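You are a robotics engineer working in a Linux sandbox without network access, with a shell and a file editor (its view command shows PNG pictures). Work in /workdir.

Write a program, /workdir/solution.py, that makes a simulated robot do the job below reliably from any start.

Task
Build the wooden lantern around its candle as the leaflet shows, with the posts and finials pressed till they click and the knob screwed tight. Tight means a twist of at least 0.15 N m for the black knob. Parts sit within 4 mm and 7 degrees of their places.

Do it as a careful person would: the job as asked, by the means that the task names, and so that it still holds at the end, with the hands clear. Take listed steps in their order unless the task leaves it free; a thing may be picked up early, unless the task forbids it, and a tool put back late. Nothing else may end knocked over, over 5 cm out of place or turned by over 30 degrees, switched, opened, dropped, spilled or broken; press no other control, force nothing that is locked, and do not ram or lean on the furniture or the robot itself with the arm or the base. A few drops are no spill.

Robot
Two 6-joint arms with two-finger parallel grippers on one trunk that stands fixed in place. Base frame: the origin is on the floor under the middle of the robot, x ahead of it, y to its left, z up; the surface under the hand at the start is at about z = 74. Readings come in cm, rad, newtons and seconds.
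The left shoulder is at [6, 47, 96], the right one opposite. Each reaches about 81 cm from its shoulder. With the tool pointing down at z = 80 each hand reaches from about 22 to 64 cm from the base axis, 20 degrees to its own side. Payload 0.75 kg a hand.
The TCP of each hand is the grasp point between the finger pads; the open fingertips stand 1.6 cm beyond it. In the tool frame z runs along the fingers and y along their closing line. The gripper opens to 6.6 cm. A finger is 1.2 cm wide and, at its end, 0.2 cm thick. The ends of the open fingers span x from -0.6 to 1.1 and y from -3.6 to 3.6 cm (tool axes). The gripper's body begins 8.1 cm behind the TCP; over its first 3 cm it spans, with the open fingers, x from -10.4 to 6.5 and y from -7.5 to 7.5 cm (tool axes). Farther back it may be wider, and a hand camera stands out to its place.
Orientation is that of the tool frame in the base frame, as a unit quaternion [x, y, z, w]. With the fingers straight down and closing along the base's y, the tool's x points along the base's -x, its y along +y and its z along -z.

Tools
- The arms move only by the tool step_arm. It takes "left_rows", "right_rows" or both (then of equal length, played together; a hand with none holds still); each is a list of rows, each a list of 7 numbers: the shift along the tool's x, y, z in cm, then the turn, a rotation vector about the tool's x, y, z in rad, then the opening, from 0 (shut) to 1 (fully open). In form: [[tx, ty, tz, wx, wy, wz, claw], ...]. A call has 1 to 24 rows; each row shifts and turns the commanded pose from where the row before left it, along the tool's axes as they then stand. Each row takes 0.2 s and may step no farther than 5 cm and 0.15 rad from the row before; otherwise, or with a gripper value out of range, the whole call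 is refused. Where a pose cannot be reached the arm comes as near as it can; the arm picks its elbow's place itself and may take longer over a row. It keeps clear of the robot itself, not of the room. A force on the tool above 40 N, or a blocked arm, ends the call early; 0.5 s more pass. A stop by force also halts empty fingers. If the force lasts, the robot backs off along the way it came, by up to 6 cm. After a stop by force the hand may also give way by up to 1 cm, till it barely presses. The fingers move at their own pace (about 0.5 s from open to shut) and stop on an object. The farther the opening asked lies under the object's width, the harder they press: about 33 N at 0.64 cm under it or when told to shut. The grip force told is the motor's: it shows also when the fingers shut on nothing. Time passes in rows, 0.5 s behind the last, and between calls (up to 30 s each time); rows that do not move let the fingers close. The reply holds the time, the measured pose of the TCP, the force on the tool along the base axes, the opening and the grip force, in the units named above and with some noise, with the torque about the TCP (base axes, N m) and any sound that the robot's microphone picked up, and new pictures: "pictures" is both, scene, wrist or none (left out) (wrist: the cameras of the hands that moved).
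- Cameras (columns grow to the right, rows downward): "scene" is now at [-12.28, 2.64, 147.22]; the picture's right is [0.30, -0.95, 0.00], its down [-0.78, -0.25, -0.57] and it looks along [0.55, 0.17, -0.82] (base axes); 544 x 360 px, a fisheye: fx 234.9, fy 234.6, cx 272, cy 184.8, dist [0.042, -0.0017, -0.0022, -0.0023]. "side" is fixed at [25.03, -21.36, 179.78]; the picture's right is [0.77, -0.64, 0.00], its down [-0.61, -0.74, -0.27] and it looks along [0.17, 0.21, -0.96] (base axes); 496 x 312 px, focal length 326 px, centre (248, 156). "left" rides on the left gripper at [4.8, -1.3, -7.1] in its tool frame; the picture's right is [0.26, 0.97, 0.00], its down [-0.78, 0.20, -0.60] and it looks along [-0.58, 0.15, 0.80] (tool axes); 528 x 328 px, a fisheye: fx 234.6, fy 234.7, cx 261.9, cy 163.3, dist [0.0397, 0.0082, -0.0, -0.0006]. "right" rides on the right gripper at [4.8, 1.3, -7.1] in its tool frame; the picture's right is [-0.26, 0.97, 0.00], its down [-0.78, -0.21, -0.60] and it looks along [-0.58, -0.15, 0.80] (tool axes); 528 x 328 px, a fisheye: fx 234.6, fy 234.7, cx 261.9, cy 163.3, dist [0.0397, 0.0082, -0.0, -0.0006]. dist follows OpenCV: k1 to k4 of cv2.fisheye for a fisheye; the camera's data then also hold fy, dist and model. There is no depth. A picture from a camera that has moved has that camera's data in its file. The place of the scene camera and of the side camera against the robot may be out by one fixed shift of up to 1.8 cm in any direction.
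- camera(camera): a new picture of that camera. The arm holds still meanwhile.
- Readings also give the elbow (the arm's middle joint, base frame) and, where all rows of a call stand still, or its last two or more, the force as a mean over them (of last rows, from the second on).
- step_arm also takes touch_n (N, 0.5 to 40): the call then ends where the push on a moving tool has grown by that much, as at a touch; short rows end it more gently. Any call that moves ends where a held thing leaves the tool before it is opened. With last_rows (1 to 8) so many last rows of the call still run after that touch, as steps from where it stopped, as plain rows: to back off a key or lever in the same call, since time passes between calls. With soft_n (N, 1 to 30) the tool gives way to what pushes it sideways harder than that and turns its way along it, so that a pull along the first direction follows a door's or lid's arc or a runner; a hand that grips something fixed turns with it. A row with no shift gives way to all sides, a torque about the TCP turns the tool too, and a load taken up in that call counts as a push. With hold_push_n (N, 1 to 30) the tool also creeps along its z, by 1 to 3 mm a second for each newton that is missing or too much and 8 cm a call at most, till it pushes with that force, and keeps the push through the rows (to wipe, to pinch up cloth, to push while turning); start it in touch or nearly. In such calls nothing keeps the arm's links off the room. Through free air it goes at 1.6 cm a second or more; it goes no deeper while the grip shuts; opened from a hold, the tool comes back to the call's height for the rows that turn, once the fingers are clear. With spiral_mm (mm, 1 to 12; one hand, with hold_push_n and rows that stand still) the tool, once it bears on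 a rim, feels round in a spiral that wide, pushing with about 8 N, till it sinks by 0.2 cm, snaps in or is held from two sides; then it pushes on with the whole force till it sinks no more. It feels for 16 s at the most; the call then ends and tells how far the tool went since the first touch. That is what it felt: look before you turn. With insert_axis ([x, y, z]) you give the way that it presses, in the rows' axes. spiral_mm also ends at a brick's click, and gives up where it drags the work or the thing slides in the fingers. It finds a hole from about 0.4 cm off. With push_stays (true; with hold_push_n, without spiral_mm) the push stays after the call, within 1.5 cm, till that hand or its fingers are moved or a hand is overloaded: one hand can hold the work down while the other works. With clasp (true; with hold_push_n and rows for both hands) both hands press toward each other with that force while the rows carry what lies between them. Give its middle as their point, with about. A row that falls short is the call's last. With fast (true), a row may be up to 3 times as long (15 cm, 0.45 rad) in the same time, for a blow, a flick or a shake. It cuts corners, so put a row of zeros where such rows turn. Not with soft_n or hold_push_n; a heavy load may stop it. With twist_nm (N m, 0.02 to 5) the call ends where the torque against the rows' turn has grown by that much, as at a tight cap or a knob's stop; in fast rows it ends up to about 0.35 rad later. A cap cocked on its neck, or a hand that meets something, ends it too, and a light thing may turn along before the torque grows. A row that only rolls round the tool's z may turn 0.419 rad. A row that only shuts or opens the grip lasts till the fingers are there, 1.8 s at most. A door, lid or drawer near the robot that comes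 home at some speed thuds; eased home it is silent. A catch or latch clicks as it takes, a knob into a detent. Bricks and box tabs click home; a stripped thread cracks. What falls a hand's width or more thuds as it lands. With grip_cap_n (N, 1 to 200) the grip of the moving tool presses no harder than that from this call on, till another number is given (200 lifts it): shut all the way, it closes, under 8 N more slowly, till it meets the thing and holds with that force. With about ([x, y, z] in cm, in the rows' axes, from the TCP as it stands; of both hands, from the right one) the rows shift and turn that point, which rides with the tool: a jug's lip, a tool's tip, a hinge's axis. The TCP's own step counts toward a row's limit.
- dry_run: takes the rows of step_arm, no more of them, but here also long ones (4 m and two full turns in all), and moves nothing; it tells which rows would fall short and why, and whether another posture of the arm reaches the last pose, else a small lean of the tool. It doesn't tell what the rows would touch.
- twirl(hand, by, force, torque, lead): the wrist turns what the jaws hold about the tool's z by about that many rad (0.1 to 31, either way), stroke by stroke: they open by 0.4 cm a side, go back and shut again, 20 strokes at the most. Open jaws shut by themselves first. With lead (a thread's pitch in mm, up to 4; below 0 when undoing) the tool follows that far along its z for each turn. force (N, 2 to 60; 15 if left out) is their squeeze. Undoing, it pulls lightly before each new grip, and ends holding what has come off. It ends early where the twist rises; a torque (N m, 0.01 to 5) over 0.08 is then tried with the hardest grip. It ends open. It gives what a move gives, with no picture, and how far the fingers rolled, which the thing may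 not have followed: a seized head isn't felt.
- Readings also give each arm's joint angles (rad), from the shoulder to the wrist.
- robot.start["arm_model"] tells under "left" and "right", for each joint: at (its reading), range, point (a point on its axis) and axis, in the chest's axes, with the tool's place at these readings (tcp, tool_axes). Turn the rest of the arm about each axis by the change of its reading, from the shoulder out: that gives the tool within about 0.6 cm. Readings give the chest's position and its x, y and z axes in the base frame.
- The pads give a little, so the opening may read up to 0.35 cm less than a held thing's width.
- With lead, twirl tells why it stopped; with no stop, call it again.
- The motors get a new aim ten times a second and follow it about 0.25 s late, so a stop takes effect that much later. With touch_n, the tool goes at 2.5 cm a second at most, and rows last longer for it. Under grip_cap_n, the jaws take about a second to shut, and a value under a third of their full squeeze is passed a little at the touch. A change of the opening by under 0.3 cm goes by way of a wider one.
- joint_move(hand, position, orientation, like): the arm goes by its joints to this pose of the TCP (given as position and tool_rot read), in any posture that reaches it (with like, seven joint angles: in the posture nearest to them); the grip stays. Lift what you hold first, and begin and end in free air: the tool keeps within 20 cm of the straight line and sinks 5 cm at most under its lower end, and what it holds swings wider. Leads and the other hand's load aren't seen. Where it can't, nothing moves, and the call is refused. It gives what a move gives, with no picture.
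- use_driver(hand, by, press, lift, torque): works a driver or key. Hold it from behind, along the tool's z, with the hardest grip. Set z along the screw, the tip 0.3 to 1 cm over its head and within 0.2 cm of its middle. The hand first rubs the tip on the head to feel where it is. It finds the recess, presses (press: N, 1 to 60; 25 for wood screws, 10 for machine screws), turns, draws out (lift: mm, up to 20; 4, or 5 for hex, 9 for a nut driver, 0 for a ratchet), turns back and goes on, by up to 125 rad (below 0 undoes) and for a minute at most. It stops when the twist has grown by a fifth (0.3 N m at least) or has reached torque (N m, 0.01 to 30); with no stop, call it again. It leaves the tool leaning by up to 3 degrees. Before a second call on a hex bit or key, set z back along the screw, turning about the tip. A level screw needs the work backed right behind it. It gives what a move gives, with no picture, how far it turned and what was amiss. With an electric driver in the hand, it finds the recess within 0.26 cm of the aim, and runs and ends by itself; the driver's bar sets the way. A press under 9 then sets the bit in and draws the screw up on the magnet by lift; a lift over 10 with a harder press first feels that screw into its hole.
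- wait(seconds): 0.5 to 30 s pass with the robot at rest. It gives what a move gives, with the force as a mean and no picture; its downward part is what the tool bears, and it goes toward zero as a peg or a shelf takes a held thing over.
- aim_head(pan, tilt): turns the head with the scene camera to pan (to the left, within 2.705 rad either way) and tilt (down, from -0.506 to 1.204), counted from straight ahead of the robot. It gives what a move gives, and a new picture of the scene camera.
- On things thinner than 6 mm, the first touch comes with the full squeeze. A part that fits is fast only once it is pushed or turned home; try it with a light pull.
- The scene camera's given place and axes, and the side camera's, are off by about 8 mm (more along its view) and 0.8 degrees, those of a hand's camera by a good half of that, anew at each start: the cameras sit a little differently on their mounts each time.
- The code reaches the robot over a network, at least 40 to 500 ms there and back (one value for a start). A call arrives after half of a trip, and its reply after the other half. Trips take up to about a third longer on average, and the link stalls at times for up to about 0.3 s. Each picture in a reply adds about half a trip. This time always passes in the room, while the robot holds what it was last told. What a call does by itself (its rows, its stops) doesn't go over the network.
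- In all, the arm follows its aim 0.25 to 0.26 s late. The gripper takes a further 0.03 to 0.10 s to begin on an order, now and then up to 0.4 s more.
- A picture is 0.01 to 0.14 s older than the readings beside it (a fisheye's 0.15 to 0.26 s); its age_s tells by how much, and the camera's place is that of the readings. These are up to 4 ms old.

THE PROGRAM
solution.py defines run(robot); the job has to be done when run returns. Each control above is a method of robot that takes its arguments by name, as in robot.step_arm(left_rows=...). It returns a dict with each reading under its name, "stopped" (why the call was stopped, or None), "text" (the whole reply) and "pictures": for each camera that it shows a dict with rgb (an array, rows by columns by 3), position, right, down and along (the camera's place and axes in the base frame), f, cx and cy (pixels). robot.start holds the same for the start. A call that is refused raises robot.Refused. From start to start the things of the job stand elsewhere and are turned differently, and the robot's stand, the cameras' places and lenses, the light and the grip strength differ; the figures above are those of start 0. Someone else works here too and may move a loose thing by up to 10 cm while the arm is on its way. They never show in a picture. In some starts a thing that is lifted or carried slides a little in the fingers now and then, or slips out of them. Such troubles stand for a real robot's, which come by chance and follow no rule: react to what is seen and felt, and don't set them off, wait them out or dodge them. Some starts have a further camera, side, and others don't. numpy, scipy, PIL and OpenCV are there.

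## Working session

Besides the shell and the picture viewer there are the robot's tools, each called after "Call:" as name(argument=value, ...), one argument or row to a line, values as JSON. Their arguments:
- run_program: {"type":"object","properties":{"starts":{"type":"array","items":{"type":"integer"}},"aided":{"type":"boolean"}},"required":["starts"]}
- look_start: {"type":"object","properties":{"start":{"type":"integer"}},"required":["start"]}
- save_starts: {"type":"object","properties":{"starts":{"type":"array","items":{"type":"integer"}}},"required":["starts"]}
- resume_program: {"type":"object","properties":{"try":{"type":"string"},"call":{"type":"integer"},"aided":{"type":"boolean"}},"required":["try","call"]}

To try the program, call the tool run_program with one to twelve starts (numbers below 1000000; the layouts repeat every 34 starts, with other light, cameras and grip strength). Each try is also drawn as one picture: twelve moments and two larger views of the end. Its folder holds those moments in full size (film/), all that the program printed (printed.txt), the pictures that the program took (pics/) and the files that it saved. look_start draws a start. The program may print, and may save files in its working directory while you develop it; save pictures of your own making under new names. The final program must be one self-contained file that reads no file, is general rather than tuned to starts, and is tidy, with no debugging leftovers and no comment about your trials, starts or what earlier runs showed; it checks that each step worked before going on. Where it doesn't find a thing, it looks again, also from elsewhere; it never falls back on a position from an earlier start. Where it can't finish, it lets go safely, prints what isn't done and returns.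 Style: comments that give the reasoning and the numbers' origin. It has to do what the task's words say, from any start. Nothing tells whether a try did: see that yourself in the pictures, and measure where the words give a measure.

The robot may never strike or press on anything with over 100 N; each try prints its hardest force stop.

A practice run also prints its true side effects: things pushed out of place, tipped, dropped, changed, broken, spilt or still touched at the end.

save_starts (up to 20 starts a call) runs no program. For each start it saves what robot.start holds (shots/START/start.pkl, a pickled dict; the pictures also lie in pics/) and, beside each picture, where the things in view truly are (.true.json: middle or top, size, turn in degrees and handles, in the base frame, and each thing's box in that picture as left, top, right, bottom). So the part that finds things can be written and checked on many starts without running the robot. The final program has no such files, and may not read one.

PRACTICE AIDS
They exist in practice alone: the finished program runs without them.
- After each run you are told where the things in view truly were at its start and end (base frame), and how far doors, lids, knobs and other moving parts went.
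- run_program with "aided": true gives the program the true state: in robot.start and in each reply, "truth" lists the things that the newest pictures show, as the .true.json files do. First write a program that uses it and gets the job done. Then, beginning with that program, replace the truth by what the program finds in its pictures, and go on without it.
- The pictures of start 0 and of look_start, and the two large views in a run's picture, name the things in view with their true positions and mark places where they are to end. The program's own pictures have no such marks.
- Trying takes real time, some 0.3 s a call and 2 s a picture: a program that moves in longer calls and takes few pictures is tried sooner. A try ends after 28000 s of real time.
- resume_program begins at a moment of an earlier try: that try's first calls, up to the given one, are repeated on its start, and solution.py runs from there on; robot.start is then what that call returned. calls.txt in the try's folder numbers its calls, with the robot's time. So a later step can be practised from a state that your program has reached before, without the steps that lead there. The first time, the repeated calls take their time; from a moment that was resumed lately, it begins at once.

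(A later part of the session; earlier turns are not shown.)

View /workdir/runs/027_start158/film.png

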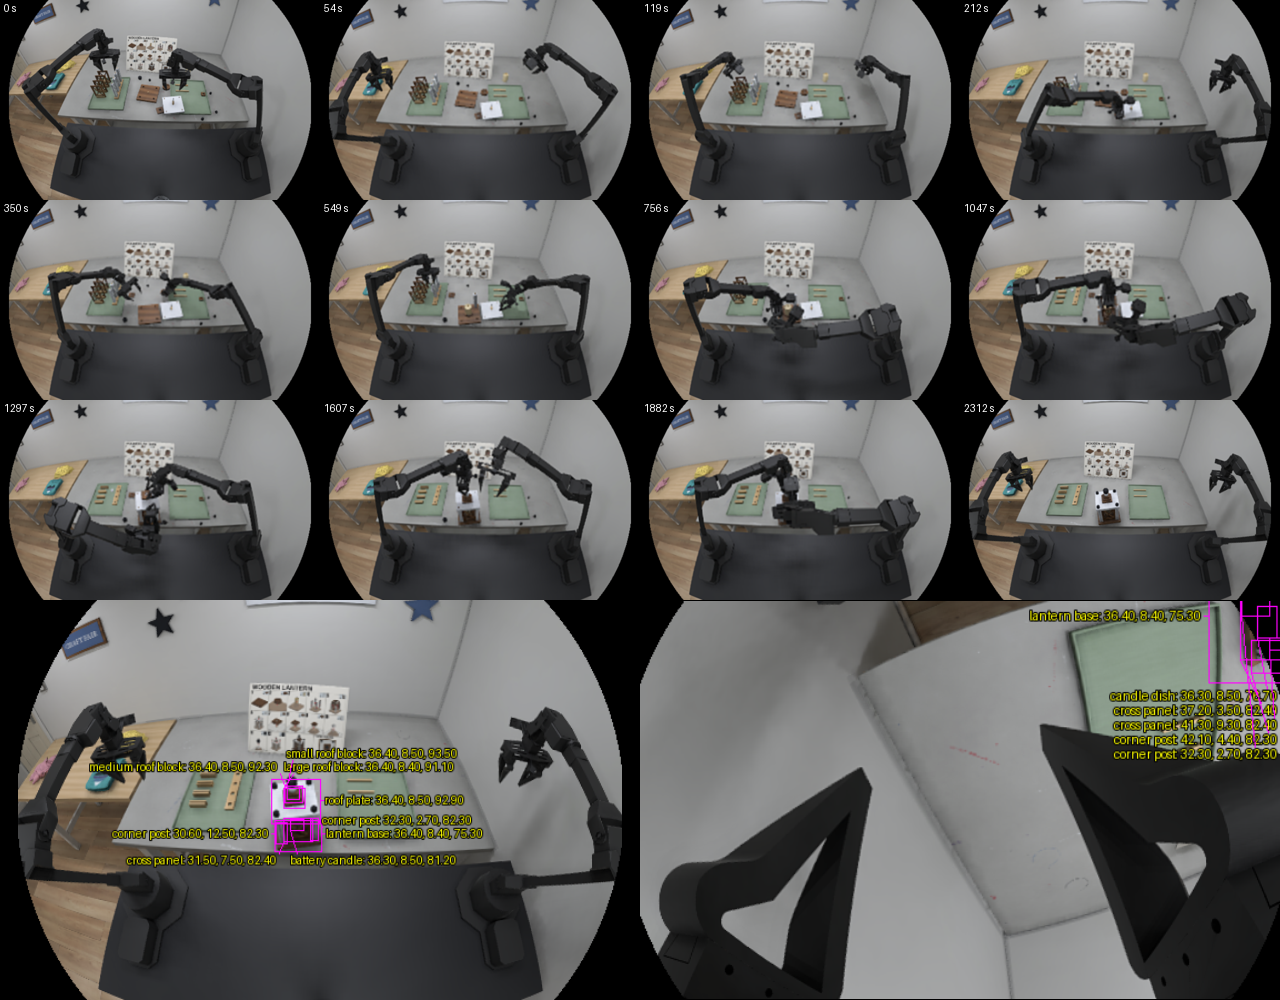

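```bash
cd /workdir; sed -n 1,60p src/a_*.py; sed -n 1,119p src/b_*.py; cat src/d_*.py src/e_*.py
```

```text
"""Builds the wooden lantern with two soft arms and their hand cameras.

Lengths are in cm and angles in rad, in the robot's base frame; a pose is a 4 x 4 matrix.
"""
import collections
import contextlib
import copy
import functools
import itertools
import re

import cv2
import numpy as np
from scipy.linalg import block_diag
from scipy.sparse.csgraph import dijkstra
from scipy.spatial.transform import Rotation

cv2.setNumThreads(1)

HANDS = ('left', 'right')
TABLE = 74.0                      # the task's height of the work surface
UP = np.array([0.0, 0.0, 1.0])
QUARTERS = [k * np.pi / 2 for k in range(4)]


class Trouble(Exception):
    """A step did not work; the caller may look again and repeat it."""


class Missing(Trouble):
    """A thing is not where it was thought to be."""

    def __init__(self, thing):
        super().__init__(f'the {thing.kind} is not where it was')
        self.thing = thing


# ---------------------------------------------------------------- poses

def turn(vector):
    return cv2.Rodrigues(np.asarray(vector, float))[0]


def turn_of(R):
    return Rotation.from_matrix(R).as_rotvec()


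def about_y(angle):
    return turn([0, angle, 0])


def about_z(angle):
    return turn([0, 0, angle])


def pose(place=(0, 0, 0), R=np.eye(3)):
    T = np.eye(4)
    T[:3, :3], T[:3, 3] = R, place
    return T



# ---------------------------------------------------------------- shapes

GREEN, BROWN, CREAM, WHITE, BLACK, GREY = range(6)


class Shape:
    """A thing as boxes, upright cylinders and balls, with sample points on its edges.

    An edge point is a row of: place, direction of the edge, the normals of the two faces that
    meet there, colour, and the length of edge that it stands for.
    """

    def __init__(self, colour, spacing):
        self.colour, self.spacing = colour, spacing
        self.boxes, self.cylinders, self.balls = [], [], []
        self.edges = np.zeros((0, 14))

    def _points(self, place, along, face1, face2, colour, length):
        rows = np.zeros((len(place), 14))
        rows[:, :3], rows[:, 3:6], rows[:, 6:9], rows[:, 9:12] = place, along, face1, face2
        rows[:, 12], rows[:, 13] = self.colour if colour is None else colour, length / len(place)
        return rows

    def line(self, a, b, face1, face2, colour=None):
        a, b = np.array(a, float), np.array(b, float)
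        count = max(2, round(norm(b - a) / self.spacing))
        place = a + np.outer((np.arange(count) + 0.8) / (count + 0.6), b - a)   # keeps off the corners
        self.edges = np.vstack([self.edges, self._points(place, unit(b - a), face1, face2, colour, norm(b - a))])
        return self

    def rectangle(self, x, y, z, wide, deep, facing, inward=False, colour=None):
        """The rim of a level face that looks up (1) or down (-1); inward makes it a hole's rim."""
        for side, along, half, length in ((0, 1, wide / 2, deep / 2), (1, 0, deep / 2, wide / 2)):
            for out in (np.eye(3)[side], -np.eye(3)[side]):
                middle, reach = np.array([x, y, z]) + out * half, np.eye(3)[along] * length
                self.line(middle - reach, middle + reach, UP * facing, -out if inward else out, colour)
        return self

    def ring(self, x, y, z, radius, facing, inward=False, colour=None):
        count = max(10, round(2 * np.pi * radius / self.spacing))
        angle = np.arange(count) * 2 * np.pi / count
        out = np.c_[np.cos(angle), np.sin(angle), np.zeros(count)]
        rows = self._points([x, y, z] + radius * out, cross(UP, out), UP * facing, -out if inward else out,
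                            colour, 2 * np.pi * radius)
        self.edges = np.vstack([self.edges, rows])
        return self

    def solid(self, x, y, low, high, wide, deep):
        self.boxes.append((np.array([x, y, (low + high) / 2]), np.array([wide, deep, high - low]) / 2))
        return self

    def box(self, x, y, low, high, wide, deep, ends=(-1, 1), colour=None):
        for facing in ends:
            self.rectangle(x, y, high if facing > 0 else low, wide, deep, facing, colour=colour)
        for i, j in itertools.product((-1, 1), repeat=2):
            corner = x + i * wide / 2, y + j * deep / 2
            self.line((*corner, low), (*corner, high), (i, 0, 0), (0, j, 0), colour)
        return self.solid(x, y, low, high, wide, deep)

    def cylinder(self, x, y, low, high, radius, ends=(-1, 1), colour=None):
        for facing in ends:
            self.ring(x, y, high if facing > 0 else low, radius, facing, colour=colour)
        self.cylinders.append((x, y, low, high, radius, colour))
        return self

    def ball(self, z, radius, half_height, cut=np.inf):
        """A ball that may be squashed, or cut flat this far above and below its middle."""
        self.balls.append((np.array([0, 0, z]), np.array([radius, radius, half_height]), cut))
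        return self

    def done(self):
        """Works out the boxes round all solids, and the ball round those."""
        self.blocks = (self.boxes + [(middle, np.minimum(half, [np.inf, np.inf, cut])) for middle, half, cut in self.balls]
                       + [(np.array([x, y, (low + high) / 2]), np.array([r, r, (high - low) / 2]))
                          for x, y, low, high, r, _ in self.cylinders])
        self.rounding = [0.0] * len(self.boxes) + [half[0] for _, half in self.blocks[len(self.boxes):]]
        extremes = np.array([*self.edges[:, :3], *(middle + sign * half for middle, half in self.blocks for sign in (-1, 1))])
        low, high = extremes.min(0), extremes.max(0)
        self.middle, self.half = (low + high) / 2, (high - low) / 2
        self.radius, self.height = norm(self.half), high[2]
        return self

    def outline(self, eye):
        """The edge points that face the eye, with the outlines of the round solids."""
        view = eye - self.edges[:, :3]
        found = [self.edges[((view * self.edges[:, 6:9]).sum(1) > 0) | ((view * self.edges[:, 9:12]).sum(1) > 0)]]
        for x, y, low, high, radius, colour in self.cylinders:
            towards = eye[:2] - [x, y]
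            count = max(1, round((high - low) / self.spacing))
            heights = np.outer(low + (high - low) * (np.arange(count) + 0.5) / count, UP)
            for sign in (-1, 1) if norm(towards) > 1.5 * radius else ():
                angle = np.arctan2(towards[1], towards[0]) + sign * np.arccos(radius / norm(towards))
                out, view = np.array([np.cos(angle), np.sin(angle), 0]), np.array([*unit(towards), 0])
                found.append(self._points([x, y, 0] + radius * out + heights, UP, out + view, out - view,
                                          colour, high - low))
        for middle, half, cut in self.balls:
            view = (eye - middle) / half
            first = unit(cross(view, np.array([0.6, 0.8, 0])))
            second, angle = cross(unit(view), first), np.arange(32)[:, None] * np.pi / 16
            out = first * np.cos(angle) + second * np.sin(angle)
            place = view / (view @ view) + np.sqrt(max(1 - 1 / (view @ view), 0)) * out
            found.append(self._points(middle + place * half, unit(cross(view, out) * half), out + unit(view),
                                      out - unit(view), None, 2 * np.pi * half[0])[abs(place * half)[:, 2] < cut])
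        return np.vstack(found)

    def hides(self, points, eye):
        """Which of the points have one of the solids between them and the eye."""
        skin = 0.02   # a point on a solid's own surface must not count as behind it
        ray = eye - points + 1e-9
        hidden = np.zeros(len(points), bool)

        def slabs(start, way, half):
            a, b = (-half - start) / way, (half - start) / way
            return np.minimum(a, b).max(1), np.maximum(a, b).min(1)

        def sphere(start, way):
            a, b = (way * way).sum(1), (start * way).sum(1)


# ---------------------------------------------------------------- finding things

LOOSE = ['dish', 'candle', 'roof', *BLOCK_WIDTHS, 'bead', 'knob'] + ['finial'] * 4   # the parts that have no rack


def box_corners(middle, half):
    return middle + half * np.array(list(itertools.product((-1, 1), repeat=3)))


def on_side(place, heading):
    """The pose of a finial that lies with its middle over the place and its dome towards the heading."""
    half = SHAPES['finial'].half
    return upright(place, heading) @ pose((-half[2], 0, half[0]), about_y(np.pi / 2))


def lies(T):
    return T[2, 2] < 0.5


class Finder:
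    """Finds things in pictures whose poses are known: by colour in a view from above, then by edges."""
    # For each kind: its colour, the height at which it is widest, that width, and whether it is round.
    LOOKS = {'tray': (GREEN, 1.0, TRAY_SIZE, False), 'base': (BROWN, 1.6, (14.5, 14.5), False),
             'roof': (WHITE, 2.8, (13.2, 13.2), False), 'candle': (CREAM, 5.0, (4.4, 4.4), True),
             'dish': (BROWN, 1.3, (5.8, 5.8), True), 'bead': (WHITE, 1.9, (2.1, 2.1), True),
             'knob': (BLACK, 1.8, (3.0, 3.0), True), 'finial': (BLACK, 1.2, (1.8, 1.8), True),
             **{name: (BROWN, 1.1, (wide, wide), False) for name, wide in BLOCK_WIDTHS.items()}}
    AREA = np.array([[14.0, -78.0], [92.0, 70.0]])   # all of the table that either arm can reach
    GLIMPSE = 0.02   # the weight of the faintest view that counts in full; one from 30 cm above has 1

    def __init__(self, world):
        self.world = world
        self.probe = Thing(world, None, pose(), np.zeros(6))   # stands in for a guess while it is tested
        self.front = None   # the table's front edge, as x = front[0] + front[1] * y

    def floor_at(self, place):
        """The height of what a thing would stand on here."""
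        for tray in self.world.of('tray'):
            if (abs(carry(inverse(tray.pose()), place)[:2]) < np.array(TRAY_SIZE) / 2).all():
                return TABLE + TRAY_FLOOR
        return TABLE

    def on_table(self, places, margin=0.0):
        return places[..., 0] > self.front[0] + self.front[1] * places[..., 1] + margin

    def from_above(self, pictures, colour, height, cell, known=()):
        """The colour on a level plane and how well each cell was seen, leaving out what known things hide."""
        x, y = (np.arange(low, high, cell) for low, high in self.AREA.T)
        grid = np.stack(np.meshgrid(x, y, [TABLE + height], indexing='ij'), -1)[:, :, 0]
        total, weight = np.zeros(grid.shape[:2], np.float32), np.zeros(grid.shape[:2], np.float32)
        coarse = grid[::4, ::4]   # the projection is smooth, so every fourth cell is enough
        index = np.mgrid[:len(x), :len(y)].astype(np.float32) / 4
        for picture in pictures:
            free = picture.free.copy()
            for thing in known:
                for block in thing.shape.blocks:
                    picture.blot(free, carry(thing.pose(), box_corners(*block)), 1)
            way = picture.T[:3, 3] - coarse
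            sharpness = np.maximum(way[..., 2], 0) ** 4 / norm(way) ** 6 * 30 ** 2   # near and steep counts most
            maps = np.dstack([picture.pixels(coarse), sharpness]).astype(np.float32)
            u, v, sharpness = cv2.split(cv2.remap(maps, index[1], index[0], cv2.INTER_LINEAR, borderMode=cv2.BORDER_REPLICATE))
            seen = sharpness * cv2.remap(free, u, v, cv2.INTER_NEAREST)
            total += seen * cv2.remap(picture.paint[colour], u, v, cv2.INTER_LINEAR) / 255
            weight += seen
        return grid, total / (weight + 1e-6), weight

    def find_front_edge(self, pictures):
        """The table begins where the brown floor and the robot's black stand end."""
        grid, brown, weight = self.from_above(pictures, BROWN, 0, 0.5)
        seen = ramp(weight, 0, self.GLIMPSE)
        off = (brown + self.from_above(pictures, BLACK, 0, 0.5)[1] > 0.5) * seen
        on = seen - off
        split = (np.cumsum(off - 1.5 * on, 0)[:70]).argmax(0)
        columns = np.flatnonzero((abs(grid[0, :, 1]) < 45) & (split > 0) & (seen[split + 3, np.arange(len(split))] > 0.9))
        x, y = grid[split[columns], columns, 0] + 0.25, grid[0, columns, 1]
        lines = [(np.median(x - slope * y), slope) for slope in np.arange(-0.3, 0.3, 0.01)]
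        self.front = min(lines, key=lambda line: np.minimum(abs(x - line[0] - line[1] * y), 1.5).sum())

    def find_leaflet(self, picture):
        """The leaflet is the one leaning sheet that is full of print and has plain wall around it."""
        light = picture.tones[..., 0].astype(np.float32)
        printed = cv2.morphologyEx(light, cv2.MORPH_BLACKHAT, np.ones((7, 7))) > 0.15 * cv2.dilate(light, np.ones((7, 7)))
        printed = cv2.blur(cv2.morphologyEx(printed.astype(np.float32), cv2.MORPH_CLOSE, np.ones((9, 9))), (3, 3))
        wide, high = SHAPES['leaflet'].half[1], SHAPES['leaflet'].height
        sheet = [(0, y, z) for y in np.linspace(2 - wide, wide - 2, 10) for z in np.linspace(2, high - 2, 8)]
        around = [(0, y, z) for y in (-wide - 0.5, wide + 0.5) for z in np.linspace(8, high, 10)]
        around += [(0, y, high + 1) for y in np.linspace(-wide, wide, 12)]
        places = np.mgrid[52:84:0.7, -25:25:0.7, TABLE:TABLE + 1].reshape(3, -1).T
        options = []
        for yaw in np.arange(-0.3, 0.31, 0.05):
            R = about_z(yaw) @ about_y(LEAFLET_LEAN)
            inside, outside = (picture.sample(printed, picture.pixels(places[:, None] + np.array(points) @ R.T)).mean(1)
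                               for points in (sheet, around))
            options.append(((inside - outside).max(), pose(places[(inside - outside).argmax()], R)))
        return self.world.add('leaflet', max(options, key=lambda option: option[0])[1], spread(1.0, 0.01, 0.01, 0.04))

    def guesses(self, kind, pictures, count, known):
        """The poses at which the kind's colour fills its outline and stops there, best first."""
        colour, height, size, is_round = self.LOOKS[kind]
        cell = max(0.25, size[0] / 24)
        grid, paint, weight = self.from_above(pictures, colour, height, cell, known)
        seen, band = ramp(weight, 0, self.GLIMPSE), max(0.7, size[0] / 10)
        half = int((norm(size) / 2 + band) / cell) + 1
        cells = np.mgrid[-half:half + 1, -half:half + 1].transpose(1, 2, 0) * cell
        yaws = [0] if is_round else np.radians(np.arange(-30, 31, 5) if kind == 'tray' else np.arange(-45, 45, 10))
        scores = []
        for yaw in yaws:
            beyond = norm(cells) - size[0] / 2 if is_round else (abs(cells @ about_z(yaw)[:2, :2]) - np.array(size) / 2).max(-1)
            means = []
            for kernel, doubt in (((beyond < 0) & (beyond > -2 * band), 0.25), ((beyond > 0) & (beyond < band), 0.05)):
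                kernel = (kernel / kernel.sum()).astype(np.float32)
                means.append(cv2.filter2D(paint * seen, -1, kernel) / (cv2.filter2D(seen, -1, kernel) * (1 - doubt) + doubt))
            scores.append(means[0] - means[1])
        best = np.max(scores, 0)
        if self.front is not None:
            best *= self.on_table(grid)
        found = []
        for _ in range(count):
            i, j = np.unravel_index(best.argmax(), best.shape)
            if best[i, j] < 0.2:
                break
            place = grid[i, j] * [1, 1, 0]
            floor = TABLE if kind in ('tray', 'base') else TABLE + 1.4 if kind == 'roof' else self.floor_at(place)
            found.append((float(best[i, j]), upright(place + floor * UP, yaws[np.argmax([score[i, j] for score in scores])])))
            best[norm(grid[..., :2] - place[:2]) < 0.7 * size[1]] = 0
        return found

    def settle(self, thing, pictures, doubt):
        """Fits one thing to its four best pictures; returns the share of its edges found, and how many were sought."""
        start, prior, middle = thing.pose(), np.diag(np.asarray(doubt, float) ** -2), thing.middle()
        others = [(other.shape, other.pose()) for other in self.world.things if other is not thing]
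        sights = []
        for picture in sorted(pictures, key=lambda picture: norm(picture.T[:3, 3] - middle)):
            if len(sights) < 4 and picture.has(picture.free, picture.pixels(middle)):
                sights += [sight for sight in [Sight(picture, thing, start, others)] if sight.count >= 10]
        for reach in (16, 12, 8, 5, 3.5, 2.5)[2 * (thing.shape.height < 5):] if sights else ():
            for sight in sights:
                sight.project(thing.pose())
                sight.search(reach)
            to_middle = np.block([[np.eye(3), skew(thing.pose()[:3, 3] - thing.middle())], [np.zeros((3, 3)), np.eye(3)]])
            H, g = (sum(terms) for terms in zip(*(sight.evidence() for sight in sights)))
            step = np.linalg.solve(to_middle.T @ H @ to_middle + prior, to_middle.T @ g + prior @ step_to(start, thing.pose()))
            thing.put(nudged(thing.pose(), step), doubt)
        return agreement(sights), sum(sight.worth.sum() for sight in sights)

    def tumbled(self, finial, pictures):
        """Tells whether a finial stands or lies otherwise than was thought, and if so corrects its pose.

        From afar it is a black blob either way; near pictures tell by the exact run of its outline.
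        """
        place = finial.middle() * [1, 1, 0]
        place[2] = self.floor_at(place)
        others = [(other.shape, other.pose()) for other in self.world.things if other is not finial]
        poses = [finial.pose(), pose(place)] + [on_side(place, heading) for heading in np.arange(24) * np.pi / 12]
        misfits = np.array([sum(Sight(picture, finial, T, others).misfit(T) for picture in pictures) for T in poses])
        best = misfits.argmin()
        if misfits[best] > 0.8 * misfits[0] or poses[best][:3, 2] @ poses[0][:3, 2] > 0.9:
            return False
        finial.put(poses[best], spread(0.25, 0.02, 0.003, 0.2))
        return True

    def obstacles(self):
        return [thing for thing in self.world.things if thing.kind not in ('tray', 'wall', 'stand')]

    def coverage(self, pictures):
        """Places all over the table, and how well the pictures show what may lie there."""
        grid, _, weight = self.from_above(pictures, BLACK, 1.0, 1.5, self.obstacles())
        return grid, weight

    def find(self, kinds, pictures):
        """Adds to the world those of the kinds that show in the pictures, the clearest first."""
        kinds, found = list(kinds), []
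        for group in (('roof', 'candle'), tuple(self.LOOKS)):   # tall things hide small ones
            options, known = [], self.obstacles()
            for kind in sorted(set(kinds) & set(group)):
                self.probe.kind, self.probe.shape = kind, SHAPES[kind]
                for score, T in self.guesses(kind, pictures, kinds.count(kind) + 3, known):
                    self.probe.put(T, self.doubt(kind, 0.6))
                    share, worth = self.settle(self.probe, pictures, self.doubt(kind, 0.6))
                    options.append((share * worth / (worth + 4) + 0.5 * score, kind, self.probe.pose()))
            for merit, kind, T in sorted(options, key=lambda option: -option[0]):
                taken = any(self.clash(kind, T, thing) for thing in self.world.of('base', *LOOSE) if thing.parent is None)
                if merit > 0.7 and kind in kinds and not taken:
                    found.append(self.world.add(kind, T, self.doubt(kind, 0.25)))
                    kinds.remove(kind)
        return found

    @staticmethod
    def clash(kind, T, thing):
        """Whether a find lies where a known thing does. A block that is partly under the roof cannot be told by its size."""
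        shape = SHAPES[kind]
        if thing.kind == 'roof':
            corners = carry(inverse(thing.pose()) @ T, box_corners(shape.middle, shape.half))
            return kind in BLOCK_WIDTHS and abs(corners[:, :2]).max(1).min() < thing.shape.half[0] - 0.5
        return norm(T[:2, 3] - thing.pose()[:2, 3]) < 0.8 * max(thing.shape.half[0], shape.half[0])

    @staticmethod
    def doubt(kind, shift):
        """Loose parts stand flat, but the roof may lie askew on a rim or on other parts."""
        return spread(shift, shift, shift / 5, shift / 4) if kind == 'roof' else spread(shift, 0.02, 0.003, shift / 3)


# ---------------------------------------------------------------- keeping clear

def skin(shape, spacing):
    """Points all over a shape's surface."""
    found = []
    for (middle, half), rounded in zip(shape.blocks, shape.rounding):
        grid = np.stack(np.meshgrid(*(np.linspace(-1, 1, int(2 * h / spacing) + 2) for h in half)), -1).reshape(-1, 3)
        grid = grid[abs(grid).max(1) > 0.999]
        if rounded:
            grid[:, :2] *= (abs(grid[:, :2]).max(1) / (norm(grid[:, :2]) + 1e-9))[:, None]
        found.append(middle + grid * half)
    return np.vstack(found)


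def bulk(gap, load=None):
    """The hand, with its load as a shape and a pose in the tool frame, as balls: rows of x, y, z and radius."""
    points = []
    for z in (1.6, 1.1, 0.5, -0.3, -1.2, -2.3, -3.4, -4.7, -5.9, -7.0):
        back, front, thick = finger_section(z)
        points += [(x, side * (gap / 2 + y), z, 0) for side in (-1, 1)
                   for x in (back, (back + front) / 2, front) for y in (0, thick / 2, thick)]
    balls = [points, np.pad(GRIPPER_SKIN, ((0, 0), (0, 1)), constant_values=0.6)]
    if load is not None:
        shape, T = load
        balls.append(np.pad(carry(T, skin(shape, np.clip(shape.radius / 4, 0.6, 1.6))), ((0, 0), (0, 1))))
    return np.vstack(balls)


GRIPPER_SKIN = skin(SHAPES['gripper'], 2.4)


class Room:
    """The table and what stands on it, as boxes with rounded upright edges."""
    FAR = 5.0   # gaps wider than this are not told apart

    def __init__(self, placed):
        blocks = [(T[:3, :3], carry(T, middle), half, rounded) for shape, T in placed
                  for (middle, half), rounded in zip(shape.blocks, shape.rounding)]
        self.axes, self.middles, halves, self.rounding = map(np.array, zip(*blocks))
        self.cores = halves - np.outer(self.rounding, [1, 1, 0])
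        self.extents = (abs(self.axes) @ halves[..., None])[..., 0] + self.FAR

    def gap(self, T, balls, upward=1.0):
        """The least gap round the balls at pose T. Gaps above a thing count upward times their size."""
        points, radii = carry(T, balls[:, :3]), balls[:, 3]
        near = ((self.middles + self.extents > points.min(0)) & (self.middles - self.extents < points.max(0))).all(1)
        out = abs((points - self.middles[near, None]) @ self.axes[near]) - self.cores[near, None]
        x, y = out[..., 0], out[..., 1]
        side = np.hypot(np.maximum(x, 0), np.maximum(y, 0)) + np.minimum(np.maximum(x, y), 0) - self.rounding[near, None]
        gaps = np.maximum(side - radii, (out[..., 2] - radii) * upward)
        return min(gaps.min(initial=self.FAR), (points[:, 2] - radii - TABLE).min() * upward)


def apart(T0, T1):
    """How far the hand's outermost parts, some 25 cm round the TCP, move between two poses."""
    step = step_to(T1, T0)
    return np.hypot(norm(step[:3]), 25 * norm(step[3:]))


class Router:
    """Finds a way through the room for one hand, as straight runs of its joints."""

    def __init__(self, hand, room, balls):
        self.hand, self.room, self.balls = hand, room, balls

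    def gap(self, q):
        T, points, _ = linkage(self.hand.side, q)
        forearm = np.c_[np.linspace(points[2], points[3], 8), np.full(8, 4.0)]
        return min(self.room.gap(self.hand.pose(q), self.balls), self.room.gap(pose(), forearm))

    def length(self, q0, q1):
        poses = [linkage(self.hand.side, q)[0] for q in np.linspace(q0, q1, 4)]
        return sum(apart(a, b) for a, b in zip(poses, poses[1:])) + 1e-3

    def run(self, q0, q1, least):
        """Rows from q0 to q1, slow at both ends and near things, and their cost; None if the gap is too small."""
        length, done, cost, rows, gap = self.length(q0, q1), 0.0, 0.0, [], self.gap(q0)
        while done < length:
            step = min(np.clip(0.9 * gap, 0.7, 3.2), 0.6 + 0.7 * done, 0.25 + 0.5 * (length - done))
            done = min(done + step, length)
            rows.append(q0 + (q1 - q0) * done / length)
            gap = self.gap(rows[-1])
            if gap < least:
                return None, np.inf
            cost += step * (1 + 3 * max(3.0 - gap, 0) ** 2)   # soft joints sway by a centimetre or two
        return rows, cost

    def lifted(self, q, height):
        """The posture raised by this height, and drawn in where the arm is too short for that."""
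        T = shifted(linkage(self.hand.side, q)[0], height * UP)
        wrist = T[:3, 3] - T[:3, 2] * HAND_LENGTH - SHOULDER[self.hand.side]
        too_far = norm(wrist[:2]) - np.sqrt(max(57.5 ** 2 - wrist[2] ** 2, 0))
        return joints_for(self.hand.side, shifted(T, -max(too_far, 0) * unit(wrist * [1, 1, 0])))

    def way(self, q0, q1):
        least = min(0.8, self.gap(q0) - 0.25, self.gap(q1) - 0.25)
        stops = [q0, q1] + [self.lifted(q, height) for q in (q0, q1) for height in (3, 7, 12, 18, 25)]
        stops.append(self.lifted((q0 + q1) / 2, 20))
        chance, runs = np.random.default_rng(0), {}
        for _ in range(6):
            stops = stops[:2] + [q for q in stops[2:] if np.isfinite(strain(q)) and self.gap(q) > least]
            poses = [linkage(self.hand.side, q)[0] for q in stops]
            costs = np.array([[runs[a.tobytes(), b.tobytes()][1] if (a.tobytes(), b.tobytes()) in runs
                               else max(apart(Ta, Tb), 25 * abs(a - b)[5]) for b, Tb in zip(stops, poses)]
                              for a, Ta in zip(stops, poses)])
            while True:   # only the runs of the cheapest way are tried out, till one holds no surprise
                total, before = dijkstra(costs + 8, indices=0, return_predecessors=True)
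                if not np.isfinite(total[1]):
                    break
                legs = [(before[1], 1)]
                while legs[0][0]:
                    legs.insert(0, (before[legs[0][0]], legs[0][0]))
                keys = [(stops[i].tobytes(), stops[j].tobytes()) for i, j in legs]
                if all(key in runs for key in keys):
                    return [q for key in keys for q in runs[key][0]]
                for (i, j), key in zip(legs, keys):
                    if key not in runs:
                        runs[key] = self.run(stops[i], stops[j], least)
                        costs[i, j] = runs[key][1]
            stops += [self.lifted(q + chance.normal(0, [0.15, 0.15, 0.2, 0.2, 0.3, 0.6]), chance.uniform(0, 15))
                      for q in (q0, q1) for _ in range(10)]
        raise Trouble(f'the {self.hand.side} hand has no clear way')
```

```bash
cd /workdir; export OMP_NUM_THREADS=1 OPENBLAS_NUM_THREADS=1; grep -h "plan base\|left base\| X " runs/027_start110/log.txt | sed 's/ [0-9]*s\]/]/; s/  */ /g' | cut -c1-150; grep -h -B22 "has not clicked" runs/027_start158/log.txt | sed 's/ [0-9]*s\]/]/; s/  */ /g; s/0\././g' | cut -c1-110
```

```text
[121] plan base left cost 0.1 tilt 0.2 open 2.1 lean 0.00 [49.4 10.14 73.99] -> [31. 6. 74.] q [ 0.88 1.16 -0.01 0.91 0.21] [ 0.63 1.67 -0.07 0.68 0.4
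[137] left base miss 0,16,0/0,1,209
[137] plan base left cost 0.0 tilt 0.0 open 2.1 lean 0.00 [31. 6.16 74. ] -> [31. 6. 74.] q [ 0.71 1.49 0.04 0.95 -2.49] [ 0.71 1.49 0.04 0.96 -2.29]
[152] left base miss -2,-12,0/-2,0,112
[152] plan base left cost 0.0 tilt 0.0 open 2.1 lean 0.00 [30.98 5.88 74. ] -> [31. 6. 74.] q [ 0.71 1.48 0.04 0.96 -1.87] [ 0.71 1.48 0.04 0.96 -1.76
[168] left base miss 6,6,0/-2,-1,2
[168] X new Trouble('the base does not come along') < step move_base
[988] look r .71 fini .95/18 in -3,-2,-3
[991] look r .75 fini .79/17 miss -9,22,179/-3,-11,0 in -1,-3,-12
[992] look l .89 fini .98/9 miss -9,21,180/-2,-9,0 in 0,-4,-9
[993] hover 0 miss 5,0,76/-4,4,0 aim 0,0
[994] look r .78 fini .83/17 miss 8,0,75/-7,2,0 in 1,-6,-12
[995] look l .91 fini 1.00/7 miss 8,0,75/-8,0,0 in 1,-5,-13
[996] sink .64 up .35 miss 11,13,72/5,-7,0
[997] look r .75 fini .88/17 miss 11,9,74/8,-7,0 in 2,-8,-11
[998] look l .89 fini 1.00/8 miss 9,11,72/5,-12,0 in 0,-5,-17
[999] hover 1 miss -7,-9,87/-3,2,0 aim -5,-5
[1000] look r .74 fini 1.00/17 miss -3,-2,90/-9,1,0 in 0,-7,-21
[1001] look l .90 fini 1.00/8 miss -3,-1,89/-5,2,0 in 0,-5,-18
[1002] sink .57 up .06 miss 3,9,42/-5,1,0
[1003] sink .70 up .70 miss 8,11,37/15,-8,0
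[1004] press 4 z 91.72 gap 1.62
[1005] press 9 z 91.71 gap 1.62
[1006] press 15 z 91.71 gap 1.62
[1007] look r .81 fini 1.00/17 miss 9,5,35/27,-18,0 in 1,-8,-20
[1008] look l .90 fini 1.00/8 miss 8,6,34/24,-22,0 in 0,-6,-24
[1012] look r .85 fini .85/30 
[1013] look l .90 fini 1.00/20 
[1013] left finial miss 0,3,16/0,0,0
[1013] X new Trouble('the finial has not clicked') < step add
```

```bash
cd /workdir; ls; ls src keep; wc -l src/*; cat build.py; cat sub.py
```

```text
build.py
bundle.pkl
cal21.pkl
cal32.pkl
cl.sh
crop.py
dev.py
dims.py
e1.py
ev.py
exl.py
exp
fake.py
harness.py
keep
kin.py
lag.py
layouts
lg.py
lib.py
lib_fake
lib_pl
lib_rp
ln.sh
lr.py
mp.py
opt.py
pall.sh
pics
pl.py
pl_old.py
rp.py
runs
see.py
shots
solution.py
src
start0
sub.py
sv.py
t1.py
t2.py
t20.py
t21.py
t22.py
t3.py
t4.py
t5.py
t6.py
t7.py
t8.py
tools.py
tr.py
u1.py
u10.py
u11.py
u12.py
u13.py
u14.py
u15.py
u16.py
u17.py
u18.py
u19.py
u2.py
u20.py
u21.py
u22.py
u23.py
u24.py
u25.py
u26.py
u27.py
u3.py
u30.py
u31.py
u32.py
u33.py
u4.py
u40.py
u41.py
u42.py
u43.py
u44.py
u5.py
u50.py
u51.py
u52.py
u53.py
u6.py
u60.py
u61.py
u62.py
u63.py
u64.py
u65.py
u66.py
u7.py
u70.py
u71.py
u72.py
u73.py
u74.py
u75.py
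u76.py
u77.py
u78.py
u79.py
u8.py
u80.py
u81.py
u82.py
u83.py
u84.py
u85.py
u86.py
u9.py
v
vis0.py
x.sh
keep:
solution_027.py
src_run027

src:
a_geometry.py
b_shapes.py
c_vision.py
d_finding.py
e_room.py
f_hand.py
g_bench.py
h_plan.py
i_job.py
   189 src/a_geometry.py
   236 src/b_shapes.py
   450 src/c_vision.py
   202 src/d_finding.py
   124 src/e_room.py
   257 src/f_hand.py
   253 src/g_bench.py
   328 src/h_plan.py
   573 src/i_job.py
  2612 total
import glob,sys
def source(upto='z'):
    return ''.join(open(f).read() for f in sorted(glob.glob(__import__('os').environ.get('SRC','/workdir/src')+'/*.py')) if f.split('/')[-1][0]<=upto)
if __name__=='__main__':
    s=source()
    open('/workdir/lib.py','w').write(s)
    for f in sys.argv[1:]: s+='\n\n'+open(f).read().replace("exec(open('/workdir/opt.py').read())",open('/workdir/opt.py').read())
    open('/workdir/solution.py','w').write(s)
def sub(f,a,b,n=1):
    f=f if '/' in f or f.endswith('.py') else __import__('glob').glob('/workdir/src/'+f+'_*.py')[0]
    s=open(f).read(); assert s.count(a)>=1,(f,a); assert n==0 or s.count(a)==n,(f,a,s.count(a)); open(f,'w').write(s.replace(a,b))
```

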